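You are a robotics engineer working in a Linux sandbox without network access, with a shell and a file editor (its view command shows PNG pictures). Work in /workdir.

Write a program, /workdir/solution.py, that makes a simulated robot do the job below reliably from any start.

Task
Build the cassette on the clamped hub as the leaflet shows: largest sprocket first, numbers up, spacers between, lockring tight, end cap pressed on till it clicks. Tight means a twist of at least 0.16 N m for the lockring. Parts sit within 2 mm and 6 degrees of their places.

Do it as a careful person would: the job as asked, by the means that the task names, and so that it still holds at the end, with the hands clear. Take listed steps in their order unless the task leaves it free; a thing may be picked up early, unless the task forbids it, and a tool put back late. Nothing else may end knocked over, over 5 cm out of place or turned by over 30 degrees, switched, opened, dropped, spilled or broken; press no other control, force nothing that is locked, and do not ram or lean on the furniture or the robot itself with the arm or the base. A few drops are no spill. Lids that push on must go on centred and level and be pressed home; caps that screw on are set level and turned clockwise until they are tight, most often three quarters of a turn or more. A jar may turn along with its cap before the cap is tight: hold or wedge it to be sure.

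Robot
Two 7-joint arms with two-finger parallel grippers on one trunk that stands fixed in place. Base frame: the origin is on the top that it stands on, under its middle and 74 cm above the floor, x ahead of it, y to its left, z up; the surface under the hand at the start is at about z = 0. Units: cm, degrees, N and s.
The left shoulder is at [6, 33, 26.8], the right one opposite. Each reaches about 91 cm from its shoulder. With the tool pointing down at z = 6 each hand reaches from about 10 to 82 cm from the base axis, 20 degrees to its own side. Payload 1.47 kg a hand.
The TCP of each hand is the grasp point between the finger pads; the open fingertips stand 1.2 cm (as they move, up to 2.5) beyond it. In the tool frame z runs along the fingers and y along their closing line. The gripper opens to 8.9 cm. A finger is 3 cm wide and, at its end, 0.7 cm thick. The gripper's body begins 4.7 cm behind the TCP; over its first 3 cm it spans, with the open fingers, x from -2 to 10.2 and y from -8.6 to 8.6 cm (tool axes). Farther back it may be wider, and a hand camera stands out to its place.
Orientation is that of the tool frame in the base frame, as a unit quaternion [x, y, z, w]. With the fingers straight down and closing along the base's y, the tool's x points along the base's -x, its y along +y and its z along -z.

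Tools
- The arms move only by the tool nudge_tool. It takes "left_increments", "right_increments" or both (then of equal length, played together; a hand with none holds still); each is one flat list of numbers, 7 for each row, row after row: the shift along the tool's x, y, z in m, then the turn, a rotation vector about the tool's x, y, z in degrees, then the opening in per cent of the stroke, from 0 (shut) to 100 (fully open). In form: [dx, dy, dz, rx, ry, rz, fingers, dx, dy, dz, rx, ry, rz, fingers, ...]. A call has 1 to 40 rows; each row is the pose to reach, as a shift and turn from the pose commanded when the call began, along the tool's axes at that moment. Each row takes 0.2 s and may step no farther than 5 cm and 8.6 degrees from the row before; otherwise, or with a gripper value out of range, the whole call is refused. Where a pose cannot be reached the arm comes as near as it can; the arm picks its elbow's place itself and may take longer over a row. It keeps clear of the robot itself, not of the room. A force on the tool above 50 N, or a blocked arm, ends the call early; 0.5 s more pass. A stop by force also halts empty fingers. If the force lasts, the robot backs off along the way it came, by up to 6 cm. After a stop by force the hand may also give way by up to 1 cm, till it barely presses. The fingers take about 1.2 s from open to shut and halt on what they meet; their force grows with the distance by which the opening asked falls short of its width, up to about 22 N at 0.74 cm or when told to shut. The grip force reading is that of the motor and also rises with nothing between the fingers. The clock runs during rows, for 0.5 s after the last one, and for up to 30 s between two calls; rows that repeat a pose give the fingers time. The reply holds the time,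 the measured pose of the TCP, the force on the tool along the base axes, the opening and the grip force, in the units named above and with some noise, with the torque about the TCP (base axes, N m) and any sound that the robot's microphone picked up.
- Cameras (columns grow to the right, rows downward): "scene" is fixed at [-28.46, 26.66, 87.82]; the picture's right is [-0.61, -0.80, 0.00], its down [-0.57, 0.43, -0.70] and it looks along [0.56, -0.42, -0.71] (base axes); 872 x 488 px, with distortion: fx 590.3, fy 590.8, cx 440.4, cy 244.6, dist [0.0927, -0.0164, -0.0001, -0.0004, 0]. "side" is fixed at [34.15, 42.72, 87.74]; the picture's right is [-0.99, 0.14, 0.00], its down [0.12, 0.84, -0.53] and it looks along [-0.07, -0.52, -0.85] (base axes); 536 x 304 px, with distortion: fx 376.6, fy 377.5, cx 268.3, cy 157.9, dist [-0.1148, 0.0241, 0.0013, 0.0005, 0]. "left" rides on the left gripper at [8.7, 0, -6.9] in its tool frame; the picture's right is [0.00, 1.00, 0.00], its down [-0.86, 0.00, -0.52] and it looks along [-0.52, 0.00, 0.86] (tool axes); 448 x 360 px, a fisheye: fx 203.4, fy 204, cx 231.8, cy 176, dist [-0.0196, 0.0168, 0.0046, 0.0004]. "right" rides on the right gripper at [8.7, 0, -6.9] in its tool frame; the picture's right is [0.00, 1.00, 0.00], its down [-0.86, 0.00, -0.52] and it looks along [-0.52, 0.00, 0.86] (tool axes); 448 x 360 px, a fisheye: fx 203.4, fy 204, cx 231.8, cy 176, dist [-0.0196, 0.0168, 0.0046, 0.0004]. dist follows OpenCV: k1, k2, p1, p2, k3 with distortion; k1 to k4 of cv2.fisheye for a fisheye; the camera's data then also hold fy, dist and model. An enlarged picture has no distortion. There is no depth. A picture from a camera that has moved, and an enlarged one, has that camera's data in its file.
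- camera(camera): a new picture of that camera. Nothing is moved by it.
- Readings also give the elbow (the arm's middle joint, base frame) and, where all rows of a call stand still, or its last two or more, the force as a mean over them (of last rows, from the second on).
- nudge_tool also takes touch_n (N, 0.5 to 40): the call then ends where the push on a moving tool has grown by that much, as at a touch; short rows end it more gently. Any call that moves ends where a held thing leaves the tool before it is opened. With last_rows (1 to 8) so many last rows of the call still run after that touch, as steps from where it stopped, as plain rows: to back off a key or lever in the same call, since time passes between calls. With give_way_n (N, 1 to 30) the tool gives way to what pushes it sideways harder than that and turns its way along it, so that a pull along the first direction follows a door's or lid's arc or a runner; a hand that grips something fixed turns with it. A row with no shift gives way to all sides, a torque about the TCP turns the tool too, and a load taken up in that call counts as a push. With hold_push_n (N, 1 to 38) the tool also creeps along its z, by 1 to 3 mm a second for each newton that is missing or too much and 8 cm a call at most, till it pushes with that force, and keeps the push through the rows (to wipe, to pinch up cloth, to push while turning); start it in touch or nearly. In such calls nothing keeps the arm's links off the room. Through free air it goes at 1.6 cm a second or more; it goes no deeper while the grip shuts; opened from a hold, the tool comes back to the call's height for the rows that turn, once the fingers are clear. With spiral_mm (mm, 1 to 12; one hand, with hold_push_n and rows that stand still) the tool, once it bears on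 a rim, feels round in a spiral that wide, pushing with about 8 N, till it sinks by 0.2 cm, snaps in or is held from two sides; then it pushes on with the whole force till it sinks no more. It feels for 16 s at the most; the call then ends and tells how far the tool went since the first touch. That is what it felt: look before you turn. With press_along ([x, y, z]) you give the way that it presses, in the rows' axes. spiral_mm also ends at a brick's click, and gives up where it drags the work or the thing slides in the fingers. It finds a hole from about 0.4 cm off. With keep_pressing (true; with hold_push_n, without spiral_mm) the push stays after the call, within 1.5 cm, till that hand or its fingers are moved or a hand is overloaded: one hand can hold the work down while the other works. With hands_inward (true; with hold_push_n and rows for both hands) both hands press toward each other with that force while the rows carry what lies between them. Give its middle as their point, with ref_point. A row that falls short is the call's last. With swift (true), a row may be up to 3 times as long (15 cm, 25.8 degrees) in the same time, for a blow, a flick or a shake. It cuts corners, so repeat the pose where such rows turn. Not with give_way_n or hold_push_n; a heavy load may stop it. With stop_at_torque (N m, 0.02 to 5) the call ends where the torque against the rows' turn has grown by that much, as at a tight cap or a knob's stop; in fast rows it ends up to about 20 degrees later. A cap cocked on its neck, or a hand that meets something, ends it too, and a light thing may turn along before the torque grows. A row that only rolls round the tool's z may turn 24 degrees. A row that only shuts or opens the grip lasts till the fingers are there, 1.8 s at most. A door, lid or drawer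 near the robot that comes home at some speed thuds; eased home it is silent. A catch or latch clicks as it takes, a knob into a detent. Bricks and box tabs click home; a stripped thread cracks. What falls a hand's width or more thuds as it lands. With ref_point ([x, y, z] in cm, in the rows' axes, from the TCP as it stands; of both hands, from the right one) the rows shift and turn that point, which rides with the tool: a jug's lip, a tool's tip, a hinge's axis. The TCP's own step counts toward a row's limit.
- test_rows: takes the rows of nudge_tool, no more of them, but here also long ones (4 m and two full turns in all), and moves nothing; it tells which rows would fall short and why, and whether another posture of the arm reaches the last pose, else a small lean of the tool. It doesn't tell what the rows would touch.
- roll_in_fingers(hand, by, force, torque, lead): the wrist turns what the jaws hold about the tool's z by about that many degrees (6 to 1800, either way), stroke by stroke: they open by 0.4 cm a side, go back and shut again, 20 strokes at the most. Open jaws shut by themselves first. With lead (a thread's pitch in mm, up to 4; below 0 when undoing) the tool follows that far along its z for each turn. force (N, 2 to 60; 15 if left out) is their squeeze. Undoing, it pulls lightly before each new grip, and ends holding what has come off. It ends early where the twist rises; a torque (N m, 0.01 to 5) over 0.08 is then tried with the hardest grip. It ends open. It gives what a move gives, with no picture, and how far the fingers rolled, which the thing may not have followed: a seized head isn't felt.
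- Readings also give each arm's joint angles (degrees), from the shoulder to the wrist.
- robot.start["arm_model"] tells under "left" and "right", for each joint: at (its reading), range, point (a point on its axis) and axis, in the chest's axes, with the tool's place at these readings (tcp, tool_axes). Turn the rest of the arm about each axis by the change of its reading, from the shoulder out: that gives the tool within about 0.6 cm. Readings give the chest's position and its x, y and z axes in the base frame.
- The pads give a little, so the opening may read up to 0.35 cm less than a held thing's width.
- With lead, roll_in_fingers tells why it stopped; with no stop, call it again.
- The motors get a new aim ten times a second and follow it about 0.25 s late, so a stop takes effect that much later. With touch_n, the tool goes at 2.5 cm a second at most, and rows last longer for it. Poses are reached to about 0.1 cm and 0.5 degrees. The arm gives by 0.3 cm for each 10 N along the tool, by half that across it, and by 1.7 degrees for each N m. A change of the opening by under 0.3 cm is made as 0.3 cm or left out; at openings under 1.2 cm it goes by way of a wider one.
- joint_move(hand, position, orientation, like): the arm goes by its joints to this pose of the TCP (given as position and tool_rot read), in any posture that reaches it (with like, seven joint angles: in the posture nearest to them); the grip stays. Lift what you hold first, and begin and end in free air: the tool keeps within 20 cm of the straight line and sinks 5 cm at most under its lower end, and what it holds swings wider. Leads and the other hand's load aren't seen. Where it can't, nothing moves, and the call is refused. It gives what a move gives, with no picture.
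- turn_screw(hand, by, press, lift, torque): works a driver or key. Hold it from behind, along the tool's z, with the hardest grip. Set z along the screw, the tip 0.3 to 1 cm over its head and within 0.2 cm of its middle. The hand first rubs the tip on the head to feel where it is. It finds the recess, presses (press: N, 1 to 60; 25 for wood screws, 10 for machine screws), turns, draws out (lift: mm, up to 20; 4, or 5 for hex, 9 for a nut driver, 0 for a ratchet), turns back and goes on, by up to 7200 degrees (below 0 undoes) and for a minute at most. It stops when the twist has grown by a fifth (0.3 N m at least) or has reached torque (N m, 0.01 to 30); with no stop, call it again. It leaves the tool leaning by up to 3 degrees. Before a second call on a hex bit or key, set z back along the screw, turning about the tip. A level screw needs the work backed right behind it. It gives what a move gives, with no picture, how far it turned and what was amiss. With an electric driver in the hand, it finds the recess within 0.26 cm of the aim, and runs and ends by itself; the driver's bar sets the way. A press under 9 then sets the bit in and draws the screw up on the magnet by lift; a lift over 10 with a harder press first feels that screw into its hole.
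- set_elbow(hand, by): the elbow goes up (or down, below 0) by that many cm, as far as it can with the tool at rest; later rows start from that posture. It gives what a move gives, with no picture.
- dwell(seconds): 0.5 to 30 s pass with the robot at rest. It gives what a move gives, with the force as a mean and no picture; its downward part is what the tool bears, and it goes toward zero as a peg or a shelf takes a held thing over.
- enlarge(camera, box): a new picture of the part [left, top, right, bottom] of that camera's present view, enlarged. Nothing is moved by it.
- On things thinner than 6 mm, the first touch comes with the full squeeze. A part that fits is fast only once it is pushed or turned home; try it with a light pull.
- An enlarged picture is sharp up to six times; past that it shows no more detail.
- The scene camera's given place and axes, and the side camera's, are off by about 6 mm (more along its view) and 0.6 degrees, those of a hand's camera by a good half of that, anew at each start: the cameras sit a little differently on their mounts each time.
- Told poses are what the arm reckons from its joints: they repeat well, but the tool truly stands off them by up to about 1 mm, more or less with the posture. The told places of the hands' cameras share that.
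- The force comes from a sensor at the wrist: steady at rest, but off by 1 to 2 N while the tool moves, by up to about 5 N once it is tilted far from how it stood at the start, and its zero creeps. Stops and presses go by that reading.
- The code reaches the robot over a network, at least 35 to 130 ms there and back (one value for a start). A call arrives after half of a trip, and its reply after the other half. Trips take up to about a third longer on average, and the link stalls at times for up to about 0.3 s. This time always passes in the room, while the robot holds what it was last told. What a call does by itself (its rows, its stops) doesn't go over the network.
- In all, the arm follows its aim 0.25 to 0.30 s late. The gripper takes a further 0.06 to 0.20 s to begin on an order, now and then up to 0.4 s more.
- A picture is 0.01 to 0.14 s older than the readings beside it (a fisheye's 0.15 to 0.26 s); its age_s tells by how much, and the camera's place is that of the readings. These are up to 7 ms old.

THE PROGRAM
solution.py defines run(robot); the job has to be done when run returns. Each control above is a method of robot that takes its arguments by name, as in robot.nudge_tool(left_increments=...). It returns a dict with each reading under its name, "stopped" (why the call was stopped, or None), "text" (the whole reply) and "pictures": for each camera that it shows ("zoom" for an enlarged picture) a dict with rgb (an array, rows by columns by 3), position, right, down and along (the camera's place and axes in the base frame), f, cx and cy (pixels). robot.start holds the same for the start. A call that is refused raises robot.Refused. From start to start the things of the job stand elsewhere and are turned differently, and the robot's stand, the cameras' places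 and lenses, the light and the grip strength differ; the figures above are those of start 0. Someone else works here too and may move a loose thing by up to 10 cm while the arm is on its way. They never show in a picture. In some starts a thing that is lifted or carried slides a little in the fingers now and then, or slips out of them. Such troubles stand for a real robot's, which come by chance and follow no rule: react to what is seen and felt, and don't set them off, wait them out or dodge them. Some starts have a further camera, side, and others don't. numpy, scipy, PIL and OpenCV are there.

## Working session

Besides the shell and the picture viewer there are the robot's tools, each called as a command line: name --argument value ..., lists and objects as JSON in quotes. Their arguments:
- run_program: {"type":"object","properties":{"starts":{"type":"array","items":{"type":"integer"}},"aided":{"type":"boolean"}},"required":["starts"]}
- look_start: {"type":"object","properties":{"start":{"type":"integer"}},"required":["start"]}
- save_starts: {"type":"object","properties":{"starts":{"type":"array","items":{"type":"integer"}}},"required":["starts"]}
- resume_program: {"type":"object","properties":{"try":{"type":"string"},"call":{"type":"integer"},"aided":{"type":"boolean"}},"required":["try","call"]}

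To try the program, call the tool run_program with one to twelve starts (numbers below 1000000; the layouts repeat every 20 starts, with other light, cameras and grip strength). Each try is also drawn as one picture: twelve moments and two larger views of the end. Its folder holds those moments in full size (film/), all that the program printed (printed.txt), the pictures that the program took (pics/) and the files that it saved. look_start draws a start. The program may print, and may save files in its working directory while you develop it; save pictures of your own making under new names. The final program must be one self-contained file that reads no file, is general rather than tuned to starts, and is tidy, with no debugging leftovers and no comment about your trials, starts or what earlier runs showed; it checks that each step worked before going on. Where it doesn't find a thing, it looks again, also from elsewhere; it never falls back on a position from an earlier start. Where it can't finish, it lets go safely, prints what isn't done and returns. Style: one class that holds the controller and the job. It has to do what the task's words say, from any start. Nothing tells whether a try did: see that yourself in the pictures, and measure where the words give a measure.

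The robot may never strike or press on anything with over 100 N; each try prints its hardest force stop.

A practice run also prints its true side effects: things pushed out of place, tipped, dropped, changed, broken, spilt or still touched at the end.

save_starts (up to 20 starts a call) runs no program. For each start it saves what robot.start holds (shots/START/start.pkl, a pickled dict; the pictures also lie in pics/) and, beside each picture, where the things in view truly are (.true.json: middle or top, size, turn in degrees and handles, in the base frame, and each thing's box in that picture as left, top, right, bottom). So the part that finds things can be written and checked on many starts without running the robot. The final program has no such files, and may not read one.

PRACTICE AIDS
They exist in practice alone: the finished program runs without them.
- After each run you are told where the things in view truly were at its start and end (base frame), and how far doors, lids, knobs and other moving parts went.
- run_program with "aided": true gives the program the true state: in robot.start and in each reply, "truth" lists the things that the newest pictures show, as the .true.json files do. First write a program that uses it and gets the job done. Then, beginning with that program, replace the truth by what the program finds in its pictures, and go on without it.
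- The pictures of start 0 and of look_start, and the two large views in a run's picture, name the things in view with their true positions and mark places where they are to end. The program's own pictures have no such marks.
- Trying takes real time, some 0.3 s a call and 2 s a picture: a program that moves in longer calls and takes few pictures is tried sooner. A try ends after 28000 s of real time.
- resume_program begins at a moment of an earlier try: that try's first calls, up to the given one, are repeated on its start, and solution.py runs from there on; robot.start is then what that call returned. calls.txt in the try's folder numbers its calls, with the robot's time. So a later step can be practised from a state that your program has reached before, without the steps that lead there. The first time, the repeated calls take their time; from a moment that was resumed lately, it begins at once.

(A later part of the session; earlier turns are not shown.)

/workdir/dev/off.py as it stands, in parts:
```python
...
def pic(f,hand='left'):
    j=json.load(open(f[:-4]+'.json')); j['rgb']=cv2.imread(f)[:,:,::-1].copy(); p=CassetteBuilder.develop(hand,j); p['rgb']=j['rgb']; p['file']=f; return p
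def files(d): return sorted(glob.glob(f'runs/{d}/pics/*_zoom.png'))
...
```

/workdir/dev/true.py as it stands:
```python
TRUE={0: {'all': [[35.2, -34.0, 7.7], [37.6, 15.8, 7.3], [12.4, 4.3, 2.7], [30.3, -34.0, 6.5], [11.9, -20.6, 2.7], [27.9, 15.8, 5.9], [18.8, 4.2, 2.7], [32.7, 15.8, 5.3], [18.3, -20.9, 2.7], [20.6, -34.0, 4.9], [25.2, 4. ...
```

```bash
cd /workdir; cat src/p6_fit.py src/p7_find.py src/p8_survey.py
```

```text
    def plan_view(self, picture, middle, half, step):
        """The picture redrawn on the level through middle: the base-frame points of its cells and their tones."""
        points = middle + grid(half, step)
        return points, sample(picture["tone"], self.project(picture, points))

    @staticmethod
    def peaks(points, score, floor, apart):
        """The best-scoring points above floor, best first and no two of them nearer than apart."""
        score, found = np.nan_to_num(score, nan=-np.inf), []
        while score.max() > floor and len(found) < 20:
            found.append(points.reshape(-1, 3)[score.argmax()])
            score = np.where(np.linalg.norm(points - found[-1], axis=-1) < apart, -np.inf, score)
        return found

    def strokes(self, picture, shape):
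        """The middles of a shape's strokes in a picture and the unit vectors across them, toward the lighter side."""
        ends = self.project(picture, shape)
        run = unit(ends[..., 1, :] - ends[..., 0, :] + 1e-9)
        return ends.mean(-2), np.stack([-run[..., 1], run[..., 0]], -1)

    @staticmethod
    def contrast(picture, ahead, behind, mix):
        """The step in tone between two sets of pixels: signed for one mix, and by size for a pair of mixes."""
        step = np.nan_to_num(sample(picture["tone"], ahead) - sample(picture["tone"], behind)) @ np.transpose(mix)
        return step if np.ndim(mix) == 1 else np.linalg.norm(step, axis=-1)

    def support(self, picture, shapes, mix, blur=1.0):
        """How well the picture's edges back each of these shapes, from 0 to 1."""
        middles, across = self.strokes(picture, shapes)
        step = self.contrast(picture, middles + blur * across, middles - blur * across, mix)
        return np.tanh(step / 0.25).mean(-1)

    def fit(self, picture, model, guess, mix, reach=4.0, faint=0.06):
        """Draws a model, a function from numbers to strokes, onto the nearest edges within reach pixels.

        Gives the numbers and the share of the strokes that lie on an edge.
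        """
        values = np.array(guess, float)
        for span in (reach, reach * 0.6, 2.0, 1.5, 1.5):
            middles, across = self.strokes(picture, model(values))
            offsets = np.arange(-span - 0.5, span + 0.6, 0.25)
            line = middles[:, None] + offsets[:, None] * across[:, None]
            step = self.contrast(picture, line + 0.75 * across[:, None], line - 0.75 * across[:, None], mix)
            crest = (step[:, 1:-1] >= step[:, :-2]) & (step[:, 1:-1] > step[:, 2:])
            worth = crest * np.clip(step[:, 1:-1], 0, None) * np.exp(-0.5 * (offsets[1:-1] / span) ** 2)
            best, each = worth.argmax(1) + 1, np.arange(len(step))
            before, top, after = (step[each, best + k] for k in (-1, 0, 1))
            miss = offsets[best] + np.clip(0.125 * (after - before) / np.maximum(2 * top - before - after, 1e-6), -1, 1)
            seen = (worth.max(1) > 0) & (top > faint)
            jac = np.stack([((self.strokes(picture, model(values + 0.01 * e))[0] - middles) * across).sum(1) / 0.01
                            for e in np.eye(len(values))], 1)
            change = np.zeros(len(values))
            for scale in (span, span / 2, span / 4, 0.4):
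                weight = seen * np.clip(top, 0, 0.3) / (1 + ((miss - jac @ change) / scale) ** 2) ** 2
                normal = jac.T @ (jac * weight[:, None])
                change = np.linalg.solve(normal + 1e-3 * np.diag((jac ** 2).sum(0) + 1e-3), jac.T @ (weight * miss))
            values += change
        return values, float(np.mean(seen & (np.abs(miss - jac @ change) < 0.8)))

    def eye(self, picture, middle, axes=LEVEL):
        """Where a picture's camera stands, in the axes of a body."""
        return (self.camera(picture)[0] - middle) @ axes

    def locate(self, picture, shape, middle, axes, mix, half, swing=0, free=(0, 1, 2), reach=(8, 4)):
        """Finds a rigid shape within half cm and swing degrees of a pose: its middle, its axes and how well it fits.

        free lists what may change: 0 to 2 are shifts along the body's axes and 3 to 5 turns about them.
        """
        chosen = np.eye(6)[list(free)]

        def model(v):
            change = v @ chosen
            return (shape @ turn(change[3:], 5).T + change[:3]) @ axes.T + middle

        pixel = np.linalg.norm(self.eye(picture, middle)) / picture["f"]
        step = max(1.5 * pixel, half / 12)
        spots = grid(half, step).reshape(-1, 3)
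        twists = np.linspace(-swing, swing, int(swing) + 1) / 5
        sparse = slice(None, None, len(shape) // 200 + 1)
        scores = [self.support(picture, model(twist * chosen[:, 5])[sparse] + (spots @ axes.T)[:, None, None], mix,
                               step / pixel) for twist in twists]
        n, spot = np.unravel_index(np.argmax(scores), np.shape(scores))
        values = chosen @ np.r_[spots[spot], 0, 0, twists[n]]
        for span in reach:
            values, share = self.fit(picture, model, values, mix, span)
        change = values @ chosen
        return middle + axes @ change[:3], axes @ turn(change[3:], 5), share
    # ------------------------------------------------------------------ finding things

    def ring_model(self, picture, top):
        """A spacer on its peg."""
        rim = silhouette(circle(top, SPACER_RADIUS), 0.2, self.camera(picture)[0])
        return np.vstack([rim, circle(top, PEG_RADIUS)[:, ::-1]])

    def pegged_spacers(self, picture, around, half):
        """The top middles of the spacers that a picture shows on their pegs."""
        step = 0.15
        points, tone = self.plan_view(picture, level(around, PEG_TOP), half + 3, step)
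        grey = np.nan_to_num(tone @ GREY, nan=float(np.nanmean(tone)))
        apart = np.hypot(*np.mgrid[-17:18, -17:18]) * step
        pattern = -np.exp(-0.5 * ((apart - (SPACER_RADIUS + PEG_RADIUS) / 2) / 0.2) ** 2)
        score = cv2.matchTemplate(grey, pattern.astype(np.float32), cv2.TM_CCOEFF_NORMED)
        found = []
        for guess in self.peaks(points[17:-17, 17:-17], score, 0.5, 3.5):
            xy, share = self.fit(picture, lambda v: self.ring_model(picture, level(v, PEG_TOP)), guess[:2], GREY, 2.5)
            if share > 0.6:
                found.append(level(xy, PEG_TOP))
        return found

    def hub_model(self, picture, xy, rise=0.0, flange=True):
        """The circles of the hub as seen from above; rise lifts them, to allow for the camera's height."""
        rings = [(0.855, 14.8, -1), (0.593, 16.1, 1), (0.5, AXLE_TOP, -1)] + [(FLANGE_RADIUS, FLANGE_TOP, -1)] * flange
        return np.vstack([circle(level(xy, z + rise), radius)[:, ::way] for radius, z, way in rings])

    def bare_hub(self, picture, guess, half):
        """The hub's axis and how much nearer it looks than it should, in a picture from above; None if not there."""
        spots = level(guess, 0) + grid(half, 0.1).reshape(-1, 3)
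        flange = circle(UP * FLANGE_TOP, FLANGE_RADIUS)[:, ::-1]
        spot = spots[self.support(picture, flange + spots[:, None, None], GREY, 0.2 * picture["f"] / 24).argmax()]
        values, _ = self.fit(picture, lambda v: flange + v, spot, GREY, 10)
        values, share = self.fit(picture, lambda v: self.hub_model(picture, v, v[2]), values, GREY, 3)
        return values if share > 0.6 else None

    def spline_phase(self, picture, xy, rise):
        """The bearing of one of the hub's splines, from the bright spots that their ends make."""
        angles = np.arange(360)
        ring = np.array([1.565, 1.59])[:, None, None] * heading(angles) + level(xy, BODY_TOP + rise)
        tone = (sample(picture["tone"], self.project(picture, ring)) @ GREY).mean(0)
        return np.angle(tone @ np.exp(2j * np.pi * angles / SPLINE_PITCH), deg=True) * SPLINE_PITCH / 360

    def rack_guesses(self, pictures):
        """Places and yaws of the wooden boards that may be racks, nearest to the hub first."""
        step = 0.3
        views = [self.plan_view(picture, level(self.hub, RACK_TOP), 51, step) for picture in pictures]
        blue = np.ma.masked_invalid([tone @ BLUE for _, tone in views])
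        wood = np.clip((np.ma.median(blue, (1, 2))[:, None, None] - blue) / 0.25, 0, 1).mean(0).filled(0)
        yaws, scores = np.arange(-45, 46, 3), []
        for yaw in yaws:
            out = (np.abs(grid(14.4, step) @ turn(UP, yaw))[..., :2] - RACK_HALF).max(-1)
            inside, margin = out < 0, (out > 0.2) & (out < 1.2)
            scores.append(cv2.filter2D(wood.astype(np.float32), -1, inside / inside.sum() - margin / margin.sum()))
        points = np.dstack([views[0][0][..., :2], yaws[np.argmax(scores, 0)] / 1000])
        found = [p * [1, 1, 1000] for p in self.peaks(points, np.max(scores, 0), 0.35, 9)]
        return sorted(found, key=lambda p: np.linalg.norm(p[:2] - self.hub[:2]))

    def racked_model(self, picture, k, foot, yaw):
        """The edges that show of a plate that stands in a slot with its numbered face toward this yaw."""
        face = heading(yaw)
        middle = level(foot, SLOT_FLOOR + PLATES[k][1])
        shape = plate_shape(k) @ np.array([-UP, np.cross(UP, face), face]) + middle
        sight = self.camera(picture)[0] - middle
        toward = face * np.sign(sight @ face) * PLATE_THICK / 2
        flank = np.cross(shape[:, 1] - shape[:, 0], face) @ sight > 0
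        return np.vstack([shape + toward, shape[flank] - toward]), np.r_[shape, shape[flank]][:, :, 2].min(1) > RACK_TOP


    # ------------------------------------------------------------------ survey

    def calibrate(self, hand, wide):
        """Finds a camera's mount error and the hub's axis, from how hub and spacers look at two bearings."""
        self.park(OTHER[hand])
        close, bearings = [], range(0, 360, 20)
        for _ in range(2):
            bearing = self.look(hand, level(self.hub, 34), self.hub, bearings)
            bearings = range(bearing + 120, bearing + 241, 20)
            wide.append(self.snap(hand, self.hub, 30))
            picture = self.snap(hand, level(self.hub, 12), 4.5)
            seen = self.bare_hub(picture, self.hub, 1.5)
            if seen is None:
                raise RuntimeError("the hub does not show from above")
            close.append((picture, self.project(picture, self.hub_model(picture, seen, seen[2])[::12, 0])))
            self.phase = self.spline_phase(picture, seen, seen[2])
        rings, sightings = [], []
        for picture in wide:
            for ring in self.pegged_spacers(picture, self.hub, 25):
                n = next((n for n, known in enumerate(rings) if np.linalg.norm(ring - known) < 2.5), len(rings))
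                rings += [ring] * (n == len(rings))
                sightings.append((picture, n, self.project(picture, ring)))

        def misses(v):
            mount, axis, places = v[:6], v[6:8], v[8:].reshape(-1, 2)
            far = [(self.project(p, level(places[n], PEG_TOP), mount) - at) * 350 / p["f"] for p, n, at in sightings]
            near = [(self.project(p, self.hub_model(p, axis)[::12, 0], mount) - at) * 730 / p["f"] for p, at in close]
            return np.r_[np.ravel(far), np.ravel(near), mount[:3] / 0.5, mount[3:] / 0.4]

        guess = np.r_[np.zeros(6), self.hub[:2], np.reshape(rings, (-1, 3))[:, :2].ravel()]
        found = least_squares(misses, guess, loss="soft_l1").x
        self.mount[hand], self.axis[hand] = found[:6], level(found[6:8], 0)
        self.log('calib', hand, found[:8], self.phase)  #DBG
```

```bash
cd /workdir; cat src/p9_plate.py src/pa_ring.py; cat dev/xh.py dev/x5.py emb.sh lg.sh dev/off.py; head -c 600 dev/true.py
```

```text
    # ------------------------------------------------------------------ plates

    @staticmethod
    def bite(k):
        """How far from a plate's middle the TCP holds it: deep, but clear of the hub if the plate is fed that way."""
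        return finger_reach(0) + (0.6 if k >= FIRST_SMALL else max(2.3, PLATES[k][1] - 3.2))

    def pick_track(self, k, lean, flip):
        middle, face = self.racked[k]
        along = turn(face, lean) @ -UP
        axes = tool_frame(along, flip * face)
        grasp, clear = middle - along * self.bite(k), middle - along * (PLATES[k][1] + finger_reach(0) + 1.5)
        return [(clear + UP * 4, axes), (clear, axes), (grasp, axes), (grasp + UP * 8, axes)]

    def feed_pose(self, hand, k, bearing, flip, z):
        """The pose that holds a plate over the hub, numbers up, from this side."""
        along = turn(np.cross(heading(bearing), UP), FEED_TILT) @ -heading(bearing)
        normal = unit(UP - along * along[2])
        return level(self.axis[hand], z) - along * self.bite(k), tool_frame(along, flip * normal)

    def feed_track(self, hand, k, bearing, flip):
        high, low = (self.feed_pose(hand, k, bearing, flip, z) for z in ((22, 21) if k >= FIRST_SMALL else (20, 13.4)))
        return [high, low, (low[0] - low[1][:, 2] * 6, low[1])]

    def best_costs(self, hand, tracks, width):
        costs = np.full(len(tracks), np.inf)
        index, _, _, cost = self.stations(hand, tracks, width, REST, 16)
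        np.minimum.at(costs, index, cost)
        return costs

    def choose_hold(self, k):
        """The hand, lean, flip and bearing with which the bore's notches come to lie over the splines."""
        options = []
        for hand in HANDS:
            side = 1 if hand == "left" else -1
            feeds = [(side * bearing, flip) for bearing in range(50, 101, 10) for flip in (1, -1)]
            holds = [(lean, flip, bearing) for bearing, flip in feeds for lean in
                     wrap(bearing - self.phase - SPLINE_PITCH / 2, SPLINE_PITCH) + np.array([-40, 0, 40])
                     if abs(lean) < 42]
            feed = self.best_costs(hand, [self.feed_track(hand, k, *f) for f in feeds], 1)
            pick = self.best_costs(hand, [self.pick_track(k, *h[:2]) for h in holds], 2)
            options += [(cost + feed[feeds.index((h[2], h[1]))] + 2 * abs(h[0]), hand, *h) for cost, h in zip(pick, holds)]
        self.log('holds', k, [(round(min(o[0], 9999)), o[1], round(o[2]), o[3], o[4]) for o in sorted(options)[:3]])  #DBG
        return min(options)[1:]

    def take_plate(self, k):
        """Pinches a plate and draws it out of its slot; gives the hand, its way to the hub and the plate's axes."""
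        hand, lean, flip, bearing = self.choose_hold(k)
        self.park(OTHER[hand])
        self.grip(hand, 1.8)
        track = self.pick_track(k, lean, flip)
        self.go(hand, [track])
        self.glide(hand, track[1:2], rest=0)
        self.glide(hand, track[2:3], touch_n=6)
        self.grip(hand, 0)
        face = self.racked.pop(k)[1]
        if not self.glide(hand, track[3:], step=1.5):
            raise RuntimeError("slipped")
        rim = heading(np.arange(0, 360, 30))[:, [0, 2, 1]] * (PLATES[k][1] - 1) + [0, 0, self.bite(k)]
        self.load[hand] = np.c_[rim, np.full(len(rim), 1.3)]
        self.go(hand, [self.feed_track(hand, k, bearing, flip)])
        if self.width(hand) < 0.07:
            raise RuntimeError("slipped in carry")
        return hand, np.array([0, 0, self.bite(k)]), track[2][1].T @ np.column_stack([-UP, np.cross(UP, face), face])

    def find_plate(self, picture, k, middle, axes, half, swing):
        shape = plate_edges(k, self.eye(picture, middle, axes))
        return self.locate(picture, shape, middle, axes, EITHER, half, swing, range(6))

    def find_axle(self, picture):
        shape = self.hub_model(picture, ORIGIN, flange=False)
        return self.locate(picture, shape, self.axis[picture["hand"]], LEVEL, GREY, 0.6, free=(0, 1), reach=[3])[0]

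    def mismatch(self, k, plate):
        """The turn that brings the notches of a plate with these axes over the splines."""
        return wrap(self.phase - bearing_of(plate[:, 0]), SPLINE_PITCH) if k else 0.0

    def release_plate(self, hand, k):
        self.grip(hand, 0.8)
        self.shift(hand, self.aim[hand][1][:, 2] * (self.bite(k) - PLATES[k][1] - 3.6), step=1)
        self.load[hand] = np.zeros((0, 4))

    def feed_plate(self, k, hand, offset, held):
        """Lines a pinched plate up under the other hand's camera, starts it on the splines and lets it slide."""
        viewer = OTHER[hand]
        self.shift(hand, -2.7 * UP, rest=0)
        self.look(viewer, level(self.axis[viewer], 36), self.axis[viewer])
        for z, half, swing in ((15.7, 1.2, 12), (15.3, 0.2, 2)):
            p, axes = self.pose(hand)
            picture = self.snap(viewer, p + axes @ offset, PLATES[k][1] + 0.8)
            axle = self.find_axle(picture)
            middle, plate, share = self.find_plate(picture, k, p + axes @ offset, axes @ held, half, swing)
            offset, held = (middle - p) @ axes, axes.T @ plate
            self.log('feed', k, 'plate', middle - axle, share, 'twist', self.mismatch(k, plate), 'slide', offset - [0, 0, self.bite(k)], 'n', np.degrees(plate[:2, 2]))  #DBG
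            axes = turn(UP, self.mismatch(k, plate)) @ axes
            self.glide(hand, [(level(axle, z) - axes @ offset, axes)], touch_n=4)
        if not self.glide(hand, [(level(axle, max(13.5, seat(k) + 1.2)) - axes @ offset, axes)], step=0.3, touch_n=7):
            self.log('touched at', (self.pose(hand)[0] + axes @ offset)[2])  #DBG
        self.release_plate(hand, k)
        self.shift(hand, 5 * UP, rest=0)
        return bearing_of((axes @ held)[:, 0])

    def plate_on_hub(self, viewer, k, yaw):
        """How a plate that was let go lies on the hub: its middle relative to its seat, and its axes."""
        picture = self.snap(viewer, level(self.hub, seat(k)), PLATES[k][1] + 1.2)
        axle = self.find_axle(picture)
        middle, plate, share = max((self.find_plate(picture, k, level(axle, z), turn(UP, yaw), 0.4, 6)
                                    for z in np.linspace(seat(k), 14.7, 4)), key=lambda found: found[2])
        self.log('on hub', k, middle - level(axle, seat(k)), np.degrees(plate[:2, 2]), self.mismatch(k, plate), share)  #DBG
        return middle - level(axle, seat(k)), plate

    def hub_tracks(self, hand, heights, bearings=range(0, 360, 20)):
        return [[(level(self.axis[hand], z), upright(b)) for z in heights] for b in bearings]

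    def press_home(self, hand, k, shift=ORIGIN, twist=0.0):
        """Presses a plate down with a fingertip on each side of the hub; tells whether it got to its seat."""
        self.park(OTHER[hand])
        self.grip(hand, 3.9)
        reach, top = finger_reach(3.9), seat(k) + PLATE_THICK / 2
        tracks = self.hub_tracks(hand, (22, 18.5, top + reach - 0.3))
        track = tracks[self.go(hand, tracks)]
        self.glide(hand, track[1:2], rest=0)
        self.glide(hand, track[2:], step=0.4, touch_n=6)
        height = self.pose(hand)[0][2] - reach - top
        self.log('press', k, height)  #DBG
        self.glide(hand, track[:1], rest=0)
        return height < 0.15

    # ------------------------------------------------------------------ parts that are held by their rims

    def find_stack(self, hand):
        """The hub's axis as this hand's camera sees it now, by the near rims of the plates that are on it."""
        guess = level(self.axis[hand], 0)
        picture = self.snap(hand, level(guess, 11.5), 7.5)
        eye, rims = self.eye(picture, guess), []
        for k, yaw in self.stacked.items():
            rim = rim_shape(k) @ turn(UP, yaw).T + UP * (seat(k) + PLATE_THICK / 2)
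            rim = rim[unit(rim.mean(1)[:, :2]) @ unit(eye[:2]) > -0.35]
            rims += [rim, rim[flanks(rim, eye)] - UP * PLATE_THICK]
        axis, _, share = self.locate(picture, np.vstack(rims), guess, LEVEL, EITHER, 0.3, reach=[3])
        self.log('stack', axis - guess, share)  #DBG
        return axis

    def spacer_in_hand(self, hand, guess):
        p, axes = self.pose(hand)
        middle = p + axes @ guess
        picture = self.snap(hand, middle, 3.2)
        shape = spacer_edges(self.eye(picture, middle))
        middle, ring, share = self.locate(picture, shape, middle, LEVEL, GREY, 1.0, free=range(5), reach=(25, 10, 4))
        self.log('ring', (middle - p) @ axes, np.degrees(ring[:2, 2]), share)  #DBG
        return (middle - p) @ axes

    def fit_spacer(self, k):
        reach, heights = finger_reach(2 * SPACER_RADIUS), (22, 17, 13.3)
        options = []
        for hand in HANDS:
            tracks = [[(level(top, z), upright(b)) for z in (12, 8, 4)] for top in self.spacers for b in range(0, 360, 30)]
            costs = self.best_costs(hand, tracks, 5.8)
            options.append((costs.min() + self.best_costs(hand, self.hub_tracks(hand, heights), 5).min(), hand, costs.argmin() // 12))
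        _, hand, n = min(options)
        top = level(self.spacers.pop(n), PEG_TOP)
        self.park(OTHER[hand])
        self.grip(hand, 5.8)
        tracks = [[(level(top, z), upright(b)) for z in (12, 8, 4)] for b in range(0, 360, 30)]
        track = tracks[self.go(hand, tracks)]
        axes = track[0][1]
        self.glide(hand, track[1:2])
        picture = self.snap(hand, top, 3.6)
        rim = silhouette(circle(ORIGIN, SPACER_RADIUS), 0.2, self.eye(picture, top))
        top, _, share = self.locate(picture, rim, top, LEVEL, GREY, 1.2, reach=(12, 4))
        self.log('peg', top, share)  #DBG
        self.glide(hand, [(top + UP * 3.2, axes), (top + UP * (reach - 1.1), axes)], touch_n=4)
        self.grip(hand, 0)
        if not self.shift(hand, UP * 5, step=1):
            raise RuntimeError("spacer slipped")
        self.load[hand] = np.array([[0, 0, 1.4, 2.3]])
        tracks = self.hub_tracks(hand, heights)
        axes = tracks[self.go(hand, tracks)][0][1]
        if self.width(hand) < 3:
            raise RuntimeError("spacer slipped in carry")
        self.shift(hand, -2.5 * UP)
        offset = self.spacer_in_hand(hand, np.array([0, 0, reach - 1.0]))
        axis = self.find_stack(hand)
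        face = seat(k) + PLATE_THICK / 2
        self.glide(hand, [(level(axis, 15.2) - axes @ offset, axes)], rest=0)
        self.glide(hand, [(level(axis - axes @ offset, face + reach - 0.3), axes)], step=0.3, touch_n=7)
        self.log('spacer tips', self.pose(hand)[0][2] - reach - face, self.reading[hand + '_ft_force'])  #DBG
        self.grip(hand, 5.0)
        self.load[hand] = np.zeros((0, 4))
        self.glide(hand, [(level(self.aim[hand][0], 22), axes)])

    def hand_over(self, k, giver, offset, held):
        """The other hand takes a pinched sprocket by its rim and sets it on the splines."""
        hand = OTHER[giver]
        teeth, radius = PLATES[k]
        across = 2 * radius * np.cos(np.pi / teeth)
        self.shift(giver, -UP, rest=0)
        p, axes = self.pose(giver)
        middle, plate = p + axes @ offset, axes @ held

        def track():
            away = plate.T @ self.pose(giver)[1][:, 2]
            gap = plate @ heading(bearing_of(away) + 90 - wrap(bearing_of(away), 360 / teeth))
            tool = tool_frame(-plate[:, 2], gap)
            return [(middle + plate[:, 2] * (finger_reach(across) + z), tool) for z in (5, 1.5, -0.35)]

        self.grip(hand, min(STROKE, across + 1.6))
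        self.load[giver] = np.zeros((0, 4))
        self.go(hand, [track()])
        for n, half, swing in ((1, 1.2, 12), (2, 0.2, 2)):
            picture = self.snap(hand, middle, radius + 1.2)
            middle, plate, share = self.find_plate(picture, k, middle, plate, half, swing)
            self.log('offered', k, 'slide', (middle - p) @ axes - offset, share)  #DBG
            self.glide(hand, track()[n:n + 1], touch_n=5)
        self.grip(hand, 0)
        p, axes = self.pose(hand)
        offset, held = (middle - p) @ axes, axes.T @ plate
        self.release_plate(giver, k)
        self.park(giver)
        for z, half, swing in ((17.0, 0.4, 6), (15.2, 0.2, 2)):
            p, axes = self.pose(hand)
            picture = self.snap(hand, p + axes @ offset, radius + 0.8)
            middle, plate, share = self.find_plate(picture, k, p + axes @ offset, axes @ held, half, swing)
            offset, held = (middle - p) @ axes, axes.T @ plate
            self.log('held', k, offset, np.degrees(held[:2, 2]), share, self.width(hand))  #DBG
            axis = self.find_stack(hand)
            yaw = bearing_of(plate[:, 0]) + self.mismatch(k, plate)
            axes = turn(UP, yaw) @ held.T
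            self.glide(hand, [(level(axis, z) - axes @ offset, axes)], touch_n=5)
        self.glide(hand, [(level(axis, seat(k) - 0.3) - axes @ offset, axes)], step=0.2, touch_n=7)
        self.log('small at', (self.pose(hand)[0] + axes @ offset)[2] - axis[2] - seat(k), self.reading[hand + '_ft_force'])  #DBG
        self.grip(hand, min(STROKE, across + 0.9))
        self.glide(hand, [(level(self.aim[hand][0], 22), axes)])
        self.look(hand, level(self.axis[hand], 36), self.axis[hand])
        return yaw

    def fit_plate(self, k):
        hand, offset, held = self.take_plate(k)
        yaw = (self.hand_over if k >= FIRST_SMALL else self.feed_plate)(k, hand, offset, held)
        off, plate = self.plate_on_hub(OTHER[hand], k, yaw)
        self.stacked[k] = bearing_of(plate[:, 0])
        if abs(off[2]) > 0.2 or plate[2, 2] < np.cos(np.radians(2.5)):
            if not self.press_home(OTHER[hand], k):
                raise RuntimeError("does not go home")

HUBS={0:(26,-9),1:(31,11),2:(26,1),3:(26,-4),4:(36,16),5:(31,-9),6:(36,16),7:(36,16),8:(26,1),9:(31,11),10:(36,6),11:(36,6),12:(36,-4),13:(26,-4),14:(36,16),15:(31,11),16:(36,-14),17:(31,1),18:(36,16),19:(31,-4)}
import pickle,os
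def save(c,name):
    d={k:v for k,v in c.__dict__.items() if k not in ('robot','reading','log')}
    d['last']={k:v for k,v in c.reading.items() if k not in ('pictures','truth')}; d['first']={**d['last'],'pictures':{h:{**c.robot.start['pictures'][h],'rgb':np.zeros((360,448,0),np.uint8)} for h in HANDS}}
    pickle.dump(d,open(name+'.pkl','wb'))
def truth(c,tag=''):
    r=c.robot.camera(camera='scene')
    T=r.get('truth',[])
    c.log('TRUTH',tag,' '.join(f"{t['centre'][2]}"+(f"(d{np.linalg.norm(np.array(t['centre'][:2])-c.hub[:2]):.1f},t{t['tilt']})" if t['tilt']>1 or np.linalg.norm(np.array(t['centre'][:2])-c.hub[:2])>.17 else '') for t in sorted(T,key=lambda t:t['centre'][2]) if np.linalg.norm(np.array(t['centre'][:2])-c.hub[:2])<5))
    return T
def prep(robot,s):
    c=CassetteBuilder(robot); W={}
    for h,y in (('left',12),('right',-12)):
        c.park(OTHER[h]); eye=np.array([27,y,47.]); c.look(h,eye,level(eye,0)); W[h]=[c.snap(h,level(eye,0),60)]
    c.hub=np.array([*HUBS[s],0.]); c.boxes=c.room(c.hub)
    c.racked={k:(np.array(m),np.array(n)) for k,(m,n) in TRUE[s]['plates'].items()}
    for h in ('right','left'): c.calibrate(h,W[h])
    c.hub=(c.axis['left']+c.axis['right'])/2
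    return c
def layout(robot):
    T=[t for t in robot.start['truth'] if 'spacer' in t['name'] or 'tooth' in t['name']]
    return min(TRUE,key=lambda s:sum(min(np.linalg.norm(np.array(t['centre'])-c) for c in TRUE[s]['all']) for t in T))
def run(robot):
    s=layout(robot); c=prep(robot,s); c.log('layout',s)
    c.park('right'); c.look('left',level(c.hub,42),c.hub); c.spacers=c.pegged_spacers(c.snap('left',c.hub,30),c.hub,25)
    for t in TRUE[s]['sp']:
        if min(np.linalg.norm(np.array(t)-x) for x in c.spacers)>2: c.spacers.append(np.array(t))
    c.log('spacers',len(c.spacers))
    try:
        for k in range(10):
            c.fit_plate(k); c.shift('left',ORIGIN); save(c,f'plate{k}')
            if 0<k<9: c.fit_spacer(k); save(c,f'spacer{k}')
            T=truth(c)
    except RuntimeError as e:
        c.log('FAIL',k,e); print('FAIL',k,e); c.robot.dwell(seconds=1); c.log(c.robot.camera(camera='scene')['truth'])
#!/bin/bash
# emb.sh run name -> dev/state.py, prints the call number
python3 - "$@" <<'P'
import sys,pickle,base64
d,n=sys.argv[1:3]; b=open(f'runs/{d}/{n}.pkl','rb').read(); s=pickle.loads(b)
open('dev/state.py','w').write(f"\nimport base64,pickle\nSTATE={base64.b64encode(b)!r}\ndef restore(robot):\n    s=pickle.loads(base64.b64decode(STATE)); first=s.pop('first'); now=robot.start\n    class R:\n        def __getattr__(_,k): return first if k=='start' else getattr(robot,k)\n    c=CassetteBuilder(R()); c.__dict__.update(s); c.reading=now if 'left_position' in now else s['last']; return c\n")
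L=[l.split() for l in open(f'runs/{d}/calls.txt')]
print([l for l in L if abs(float(l[1])-s['last']['t'])<.16])
P
#!/bin/bash
# compact log of a run: lg.sh dir [from-regex] [lines]
sed -n "/${2:-.}/,\$p" runs/$1/log.txt | grep -v '] jm' | awk '!/glide/ || /stopped|sound|reach/' | sed -E "s/np.float64//g; s/, \[[0-9.]+, [0-9.]+, 0\.[23]\]\)/)/g; s/stopped in row ([0-9]+) .*/STOP\1/; s/sprocket //g" | cut -c1-${4:-210} | head -${3:-70}
import sys,glob,json,pickle,time,os; sys.path.insert(0,'/workdir/dev'); sys.path.insert(0,'/workdir'); os.chdir('/workdir')
os.system('cat src/p*.py > dev/sol.py')
from sol import *
from true import TRUE
from mont import mont
np.set_printoptions(precision=2,suppress=True,linewidth=200)
class Fake:
    class Refused(Exception): pass
    def __init__(s,n): s.start=pickle.load(open(f'shots/{n%20}/start.pkl','rb'))
def ctl(n=0):
    c=CassetteBuilder(Fake(n)); c.log=lambda *a: print(*[np.round(i,2) if isinstance(i,(float,np.ndarray)) else i for i in a]); return c
def pic(f,hand='left'):
    j=json.load(open(f[:-4]+'.json')); j['rgb']=cv2.imread(f)[:,:,::-1].copy(); p=CassetteBuilder.develop(hand,j); p['rgb']=j['rgb']; p['file']=f; return p
def files(d): return sorted(glob.glob(f'runs/{d}/pics/*_zoom.png'))
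def draw(c,p,shapes,k=2,col=(0,255,0)):
    im=cv2.resize(p['rgb'][:,:,::-1],None,fx=k,fy=k,interpolation=cv2.INTER_CUBIC)
    for s in shapes:
        for a,b in (c.project(p,s)+.5)*k-.5:
            if np.isfinite([a,b]).all() and np.abs([a,b]).max()<1e4:
                a,b=a*.75+b*.25,a*.25+b*.75; cv2.line(im,tuple(int(v*16) for v in a),tuple(int(v*16) for v in b),col,1,cv2.LINE_AA,4)
    return im
TRUE={0: {'all': [[35.2, -34.0, 7.7], [37.6, 15.8, 7.3], [12.4, 4.3, 2.7], [30.3, -34.0, 6.5], [11.9, -20.6, 2.7], [27.9, 15.8, 5.9], [18.8, 4.2, 2.7], [32.7, 15.8, 5.3], [18.3, -20.9, 2.7], [20.6, -34.0, 4.9], [25.2, 4.2, 2.7], [23.1, 15.7, 4.5], [24.7, -21.2, 2.7], [25.4, -34.0, 4.1], [31.6, 4.2, 2.7], [18.2, 15.7, 3.7]], 'plates': {0: ([35.2, -34.0, 7.7], [-1.0, -0.0, 0]), 1: ([37.6, 15.8, 7.3], [-1.0, -0.0, 0]), 2: ([30.3, -34.0, 6.5], [-1.0, -0.0, 0]), 3: ([27.9, 15.8, 5.9], [-1.0, -0.0, 0]), 4: ([32.7, 15.8, 5.3], [-1.0, -0.0, 0]), 5: ([20.6, -34.0, 4.9], [-1.0, -0.0, 0]), 6: ([23.1, 15.
```

```bash
cd /workdir; ls runs/019_start0 | head -40; ls runs/019_start0/pics | wc -l; tail -5 runs/019_start0/calls.txt; ./lg.sh 019_start0 'press 8' 40; ls start0 start0/pics; cat dev/t7.py
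```

```text
calls.txt
film
film.png
log.txt
pics
plate0.pkl
plate1.pkl
plate2.pkl
plate3.pkl
plate4.pkl
plate5.pkl
plate6.pkl
plate7.pkl
plate8.pkl
printed.txt
solution.py
spacer1.pkl
spacer2.pkl
spacer3.pkl
spacer4.pkl
spacer5.pkl
spacer6.pkl
spacer7.pkl
170
493 694.5 s joint_move
494 696.6 s joint_move
495 697.4 s nudge_tool
496 699.0 s dwell
497 699.1 s camera
start0:
pics

start0/pics:
000_left.json
000_left.png
000_right.json
000_right.png
000_scene.json
000_scene.png
000_side.json
000_side.png
from off import *
ims=[]
def calibrate(c,h,W,Z):
    rings=[];obs=[];hub=[]
    for p in W:
        for r in c.pegged_spacers(p,c.hub,25):
            d=[np.linalg.norm(r-x) for x in rings]
            if not d or min(d)>2.5: rings.append(r); d.append(0)
            obs.append((p,int(np.argmin(d)),c.project(p,r)))
    for p in Z:
        v=c.bare_hub(p,c.hub,1.5); hub.append((p,c.project(p,c.hub_model(p,v,v[2])[::12,0]))); print('   ',v,c.spline_phase(p,v,v[2]),end='')
    def res(v):
        X=np.c_[v[8:].reshape(-1,2),[PEG_TOP]*len(rings)]
        e=[(c.project(p,X[k],v[:6])-u)/p['f']*35/0.1 for p,k,u in obs]; e2=[(c.project(p,c.hub_model(p,v[6:8])[::12,0],v[:6])-u)/p['f']*22/0.03 for p,u in hub]
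        return np.r_[np.ravel(e),np.ravel(e2),v[:3]/.5,v[3:6]/.4]
    r=least_squares(res,np.r_[np.zeros(6),c.hub[:2],np.array(rings)[:,:2].ravel()]); X=r.x[8:].reshape(-1,2); c.mount[h]=r.x[:6]
    T=np.array(TRUE[n]['sp']);E=np.array([x-T[np.linalg.norm(T[:,:2]-x,axis=1).argmin(),:2] for x in X]); E=E[np.linalg.norm(E,axis=1)<1.5]
    print('\n',n,h,r.x[:6],'hub',r.x[6:8],'err',E.mean(0),E.std(0))
HUBS={0:(26,-9),3:(26,-4),4:(36,16),16:(36,-14)}
def setup(n_):
    global n; n=n_
    c=ctl(n); c.hub=np.array([*HUBS[n],0.]); P=[pic(f) for f in files(f'014_start{n}')]
    k=[i for i,p in enumerate(P) if p['f']<300]
    for i,p in enumerate(P): p['hand']='left' if i==0 or i>=k[4] else 'right'
    W=[P[i] for i in k]; Z=[P[i+1] for i in k[2:]]
    for h in HANDS: calibrate(c,h,[p for p in W if p['hand']==h],[p for p in Z if p['hand']==h])
    return c,P,W
if __name__=='__main__':
  for n in (0,3,4,16):
    c,P,W=setup(n)
    t=time.time(); G=c.rack_guesses(W); print(np.array(G),time.time()-t)
    R=[p for p in P if 450<p['f']<600 and p['place'][2]>36.5]
    for p,ks in zip(R,([0,2,7,5,9],[1,4,3,6,8])):
        pl=TRUE[n]['plates']; mid=np.mean([pl[k][0] for k in ks],0); g=min(G,key=lambda g:np.linalg.norm(g[:2]-mid[:2]))
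        v,sh=c.fit(p,lambda v:rack_shape(*v),g,BLUE,8,.03); print(' rack',v,round(sh,2),'true',mid[:2],np.degrees(np.arctan2(-pl[ks[0]][1][1],-pl[ks[0]][1][0])).round())
        S=np.zeros((5,10));sp=grid(.15,.075).reshape(-1,3);shp=[]
        for j in range(5):
            foot=level(v,0)+heading(v[2])*SLOT_PITCH*(2-j)
            for k in range(10):
                m,ok=c.racked_model(p,k,foot,v[2]+180); S[j,k]=c.support(p,m[ok]+sp[:,None,None],EITHER).max()
            k=ks[j]; m,ok=c.racked_model(p,k,foot,v[2]+180); w,sh=c.fit(p,lambda w:m[ok]+level(w,0),[0,0],EITHER,2.5); shp.append(m[ok]+level(w,0))
            print('   ',k,S[j],'OK' if S[j].argmax()==k else 'BAD',round(sh,2),foot[:2]+w-pl[k][0][:2])
        if n==3: ims.append(draw(c,p,shp,2))
  mont(ims,'v/a.png',2)
```

View /workdir/start0/pics/000_scene.png

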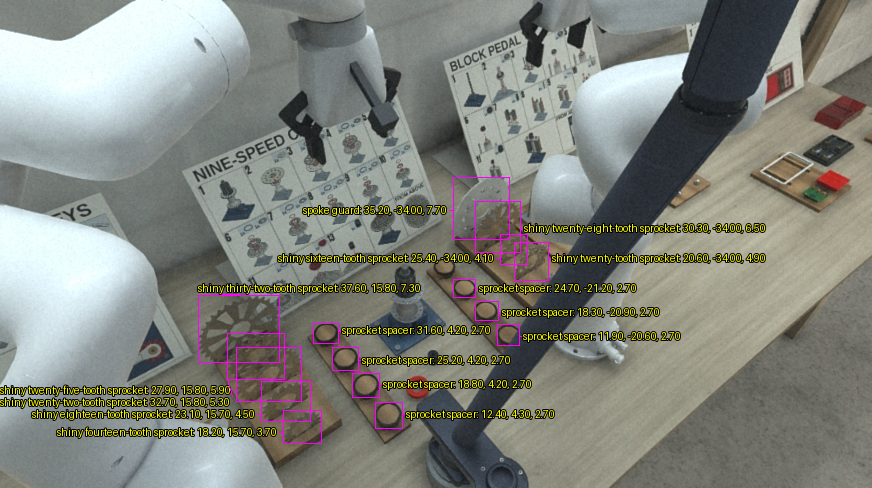

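```bash
cd /workdir; cat mont.py; ls runs/019_start0/pics | head -24; ls runs; python3 - <<'E'
import sys; sys.path.insert(0,'dev')
from off import *
F=files('019_start0')
for f in F[:12]:
    p=pic(f); print(f,p['place'].round(1),round(p['f']))
E
tail -12 runs/019_start0/log.txt | cut -c1-250
```

```text
import sys,cv2,numpy as np
def mont(files,out,cols=3,size=None):
    ims=[cv2.imread(f) if isinstance(f,str) else f for f in files]
    if size: ims=[cv2.resize(i,None,fx=size/max(i.shape[:2]),fy=size/max(i.shape[:2]),interpolation=cv2.INTER_CUBIC) for i in ims]
    h=max(i.shape[0] for i in ims);w=max(i.shape[1] for i in ims)
    rows=(len(ims)+cols-1)//cols
    M=np.zeros((rows*h,cols*w,3),np.uint8)
    for k,i in enumerate(ims):
        M[k//cols*h:k//cols*h+i.shape[0],k%cols*w:k%cols*w+i.shape[1]]=i
    cv2.imwrite(out,M)
if __name__=='__main__':
    mont(sys.argv[4:],sys.argv[1],int(sys.argv[2]),int(sys.argv[3]) or None)
000_left.json
000_left.png
000_right.json
000_right.png
000_scene.json
000_scene.png
000_side.json
000_side.png
004_zoom.json
004_zoom.png
009_zoom.json
009_zoom.png
013_zoom.json
013_zoom.png
014_zoom.json
014_zoom.png
019_zoom.json
019_zoom.png
020_zoom.json
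020_zoom.png
026_zoom.json
026_zoom.png
027_zoom.json
027_zoom.png
002_start0
003_start0
004_start0
005_start0
006_start0
007_start0
008_start0
009_start0
010_start0
011_start0
012_start0
013_start0
014_start0
014_start16
014_start3
014_start4
015_start0
016_start0
017_start0
018_start0
019_start0
019_start4
runs/019_start0/pics/004_zoom.png [27.2 12.  47. ] 187
runs/019_start0/pics/009_zoom.png [ 27.  -11.9  47. ] 187
runs/019_start0/pics/013_zoom.png [26.  -8.9 34. ] 196
runs/019_start0/pics/014_zoom.png [26.  -8.9 34. ] 1080
runs/019_start0/pics/019_zoom.png [26. -9. 34.] 196
runs/019_start0/pics/020_zoom.png [26. -9. 34.] 1080
runs/019_start0/pics/026_zoom.png [26.1 -8.9 34.1] 196
runs/019_start0/pics/027_zoom.png [26.1 -8.9 34.1] 1080
runs/019_start0/pics/031_zoom.png [26.1 -9.  34. ] 196
runs/019_start0/pics/032_zoom.png [26.1 -9.  34. ] 1080
runs/019_start0/pics/035_zoom.png [25.9 -8.9 42. ] 262
runs/019_start0/pics/054_zoom.png [25.7 -8.9 36. ] 495
[685] glide right [18.47, -20.77, 12.0] err [-0.02, -0.03, 0.03] 0.28 w 5.8 F [-0.5, -0.2, -0.4]  []
[687] glide right [18.47, -20.77, 8.0] err [0.02, 0.01, 0.02] 0.28 w 5.8 F [-0.4, -0.4, -0.4]  []
[687] peg [18.3, -20.86, 2.81] 0.88
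[688] glide right [18.3, -20.86, 4.08] err [0.18, 0.11, 3.95] 0.28 w 5.8 F [-0.6, -0.2, -0.4]  ["right hand out of reach, approached as far as the arm can: row 1 (row 1: the arm would meet the robot's body; short by 2.0 cm and 0.0 degrees)"]
[689] glide right [18.48, -20.75, 8.03] err [0.01, 0.0, -0.01] 0.0 w 0.0 F [-0.6, -0.3, -0.6]  []
[691] glide right [18.48, -20.75, 13.03] err [0.0, -0.09, 0.0] 0.0 w 0.0 F [-0.5, -0.1, -0.6]  []
[692] jm right [32.37, -19.94, 17.19] [82.58, -25.05, -29.26, 150.83, 134.13, -43.12, 19.01] dq 1.02 None
[694] jm right [36.46, 2.81, 31.16] [66.71, -28.2, -14.73, 148.93, 67.03, 10.42, 24.75] dq 0.91 None
[697] jm right [25.78, -8.97, 22.0] [49.82, -31.2, 0.64, 146.95, 0.37, 64.25, 30.21] dq 1.82 None
[697] glide right [25.78, -8.97, 22.0] err [0.02, 0.04, 0.01] 0.17 w 0.0 F [-0.7, -0.1, -0.8]  []
[697] FAIL 8 spacer slipped in carry
[697] [{'name': 'spoke guard', 'centre': [25.8, -9.0, 10.4], 'size': [14.2, 14.2, 0.2], 'yaw': -54.0, 'tilt': 0, 'foot_top_z': [10.3, 10.5]}, {'name': 'shiny thirty-two-tooth sprocket', 'centre': [25.8, -9.0, 10.9], 'size': [13.4, 13.4, 0.2], 'yaw': 
```

```bash
cd /workdir; python3 mont.py v/a.png 2 800 runs/019_start0/pics/013_zoom.png runs/019_start0/pics/035_zoom.png; grep -n "jm right" runs/019_start0/log.txt | tail -6 | cut -c1-200; grep -l "robot's body" runs/*/log.txt; grep -h "out of reach" runs/*/log.txt | cut -c1-330 | tail
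```

```text
503:[680] jm right [36.5, -2.97, 40.35] [36.86, -33.61, -13.26, 142.37, 71.11, 56.19, 73.93] dq 1.04 None
504:[683] jm right [27.14, -23.24, 22.78] [86.78, -30.67, -26.67, 145.6, 143.95, -65.45, 31.78] dq 0.43 None
505:[684] jm right [18.47, -20.77, 12.0] [99.61, -27.13, -40.86, 156.43, 156.06, -47.33, 18.77] dq 2.51 None
512:[692] jm right [32.37, -19.94, 17.19] [82.58, -25.05, -29.26, 150.83, 134.13, -43.12, 19.01] dq 1.02 None
513:[694] jm right [36.46, 2.81, 31.16] [66.71, -28.2, -14.73, 148.93, 67.03, 10.42, 24.75] dq 0.91 None
514:[697] jm right [25.78, -8.97, 22.0] [49.82, -31.2, 0.64, 146.95, 0.37, 64.25, 30.21] dq 1.82 None
runs/019_start0/log.txt
[688] glide right [18.3, -20.86, 4.08] err [0.18, 0.11, 3.95] 0.28 w 5.8 F [-0.6, -0.2, -0.4]  ["right hand out of reach, approached as far as the arm can: row 1 (row 1: the arm would meet the robot's body; short by 2.0 cm and 0.0 degrees)"]
```

View /workdir/v/a.png

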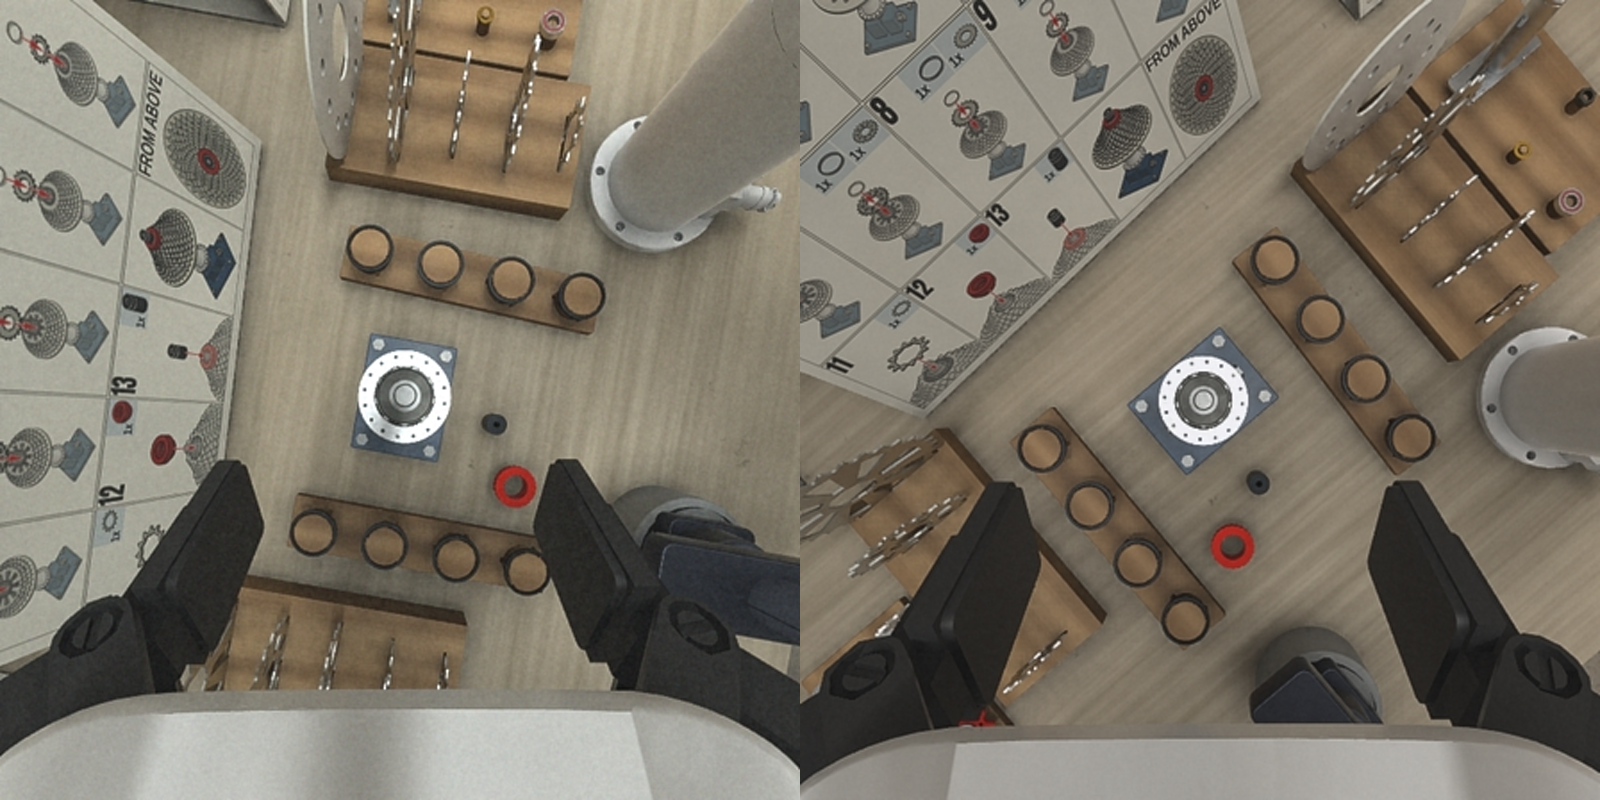

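```bash
cd /workdir; grep -n "peg\|ring\|spacer tips\|FAIL\|stopped" runs/019_start4/log.txt | cut -c1-190 | head -50; python3 - <<'E'
import sys; sys.path.insert(0,'dev')
from off import *
F=files('019_start4')
print([(f[-12:-9],pic(f)['place'].round(0).tolist()) for f in F if pic(f)['place'][2]<17])
print(TRUE[4]['sp'])
E
```

```text
89:[137] peg [44.96, 28.85, 2.73] 0.9
90:[140] glide left [44.96, 28.85, 4.01] err [-0.04, -0.06, 0.16] 0.14 w 5.79 F [0.4, 0.0, 0.9] stopped in row 3 (left hand): the force on the tool changed by as much []
97:[148] ring [0.07, 0.06, 1.51] [-0.45, 0.26] 0.84
100:[153] glide left [35.76, 15.88, 13.06] err [0.0, -0.03, 0.33] 0.02 w 4.13 F [-0.1, -0.5, 0.8] stopped in row 14 (left hand): the force on the tool changed by as muc []
101:[153] spacer tips 0.03 [-0.1, -0.5, 0.8]
138:[204] peg [25.68, 27.04, 2.75] 0.92
146:[215] ring [0.0, 0.02, 1.29] [0.05, -0.18] 0.84
149:[220] glide right [35.71, 16.12, 13.49] err [0.01, -0.04, 0.34] 0.24 w 4.13 F [0.1, -0.3, 0.4] stopped in row 11 (right hand): the force on the tool changed by as mu []
150:[220] spacer tips 0.04 [0.1, -0.3, 0.4]
195:[288] peg [23.7, 5.09, 2.76] 0.92
203:[301] ring [-0.01, -0.02, 1.38] [-0.22, -0.44] 0.9
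206:[304] glide left [35.88, 15.82, 13.93] err [0.03, -0.04, 1.4] 0.3 w 4.13 F [-0.2, -0.7, 0.1] stopped in row 7 (left hand): the force on the tool changed by as much []
207:[304] spacer tips 1.1 [-0.2, -0.7, 0.1]
241:[352] peg [39.16, 28.37, 2.87] 0.08
248:[368] glide left [35.86, 15.91, 19.5] err [0.17, -0.04, 0.62] 0.16 w 3.84 F [-1.4, 0.2, 0.7] stopped in row 2 (left hand): the held thing left the tool; the comman []
249:[368] ring [-0.47, -0.22, 1.45] [-2.82, 3.89] 0.1
251:[369] glide left [36.4, 15.69, 16.65] err [0.91, -0.37, 2.84] 0.63 w 3.87 F [-0.9, -0.1, -0.1] stopped in row 1 (left hand): the force on the tool passed its limit a []
252:[370] glide left [36.4, 15.69, 14.36] err [0.92, -0.38, 5.13] 0.58 w 3.87 F [-0.8, -0.1, 0.2] stopped in row 3 (left hand): the force on the tool changed by as much []
253:[370] spacer tips 4.83 [-0.8, -0.1, 0.2]
294:[426] peg [30.05, 5.66, 2.75] 0.92
295:[428] glide right [30.05, 5.66, 4.03] err [0.03, 0.01, 0.85] 0.02 w 5.79 F [0.1, -0.3, -0.3] stopped in row 2 (right hand): the force on the tool changed by as muc []
302:[439] ring [1.26, 0.08, 1.41] [-8.92, -2.67] 0.24
305:[442] glide right [36.73, 16.76, 14.8] err [-0.1, 0.07, 1.55] 0.29 w 4.13 F [-2.2, 0.2, 1.1] stopped in row 5 (right hand): the force on the tool changed by as muc []
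306:[442] spacer tips 1.25 [-2.2, 0.2, 1.1]
341:[492] glide right [35.74, 16.07, 14.2] err [0.06, 0.03, 2.02] 0.13 w 7.71 F [-0.3, -0.7, 1.6] stopped in row 7 (right hand): the force on the tool changed by as muc []
352:[506] glide right [35.73, 16.07, 15.26] err [0.02, 0.03, 2.03] 0.15 w 3.9 F [0.0, -0.2, 1.2] stopped in row 6 (right hand): the force on the tool changed by as muc []
355:[507] FAIL 6 does not go home
[('114', [45.0, 37.0, 15.0]), ('168', [26.0, 36.0, 15.0]), ('228', [24.0, -4.0, 15.0]), ('275', [46.0, 32.0, 15.0]), ('328', [23.0, 1.0, 15.0])]
[[25.8, 27.0, 2.7], [23.6, 5.1, 2.7], [32.2, 27.7, 2.7], [30.0, 5.6, 2.7], [38.5, 28.3, 2.7], [36.4, 6.0, 2.7], [44.9, 29.0, 2.7]]
```

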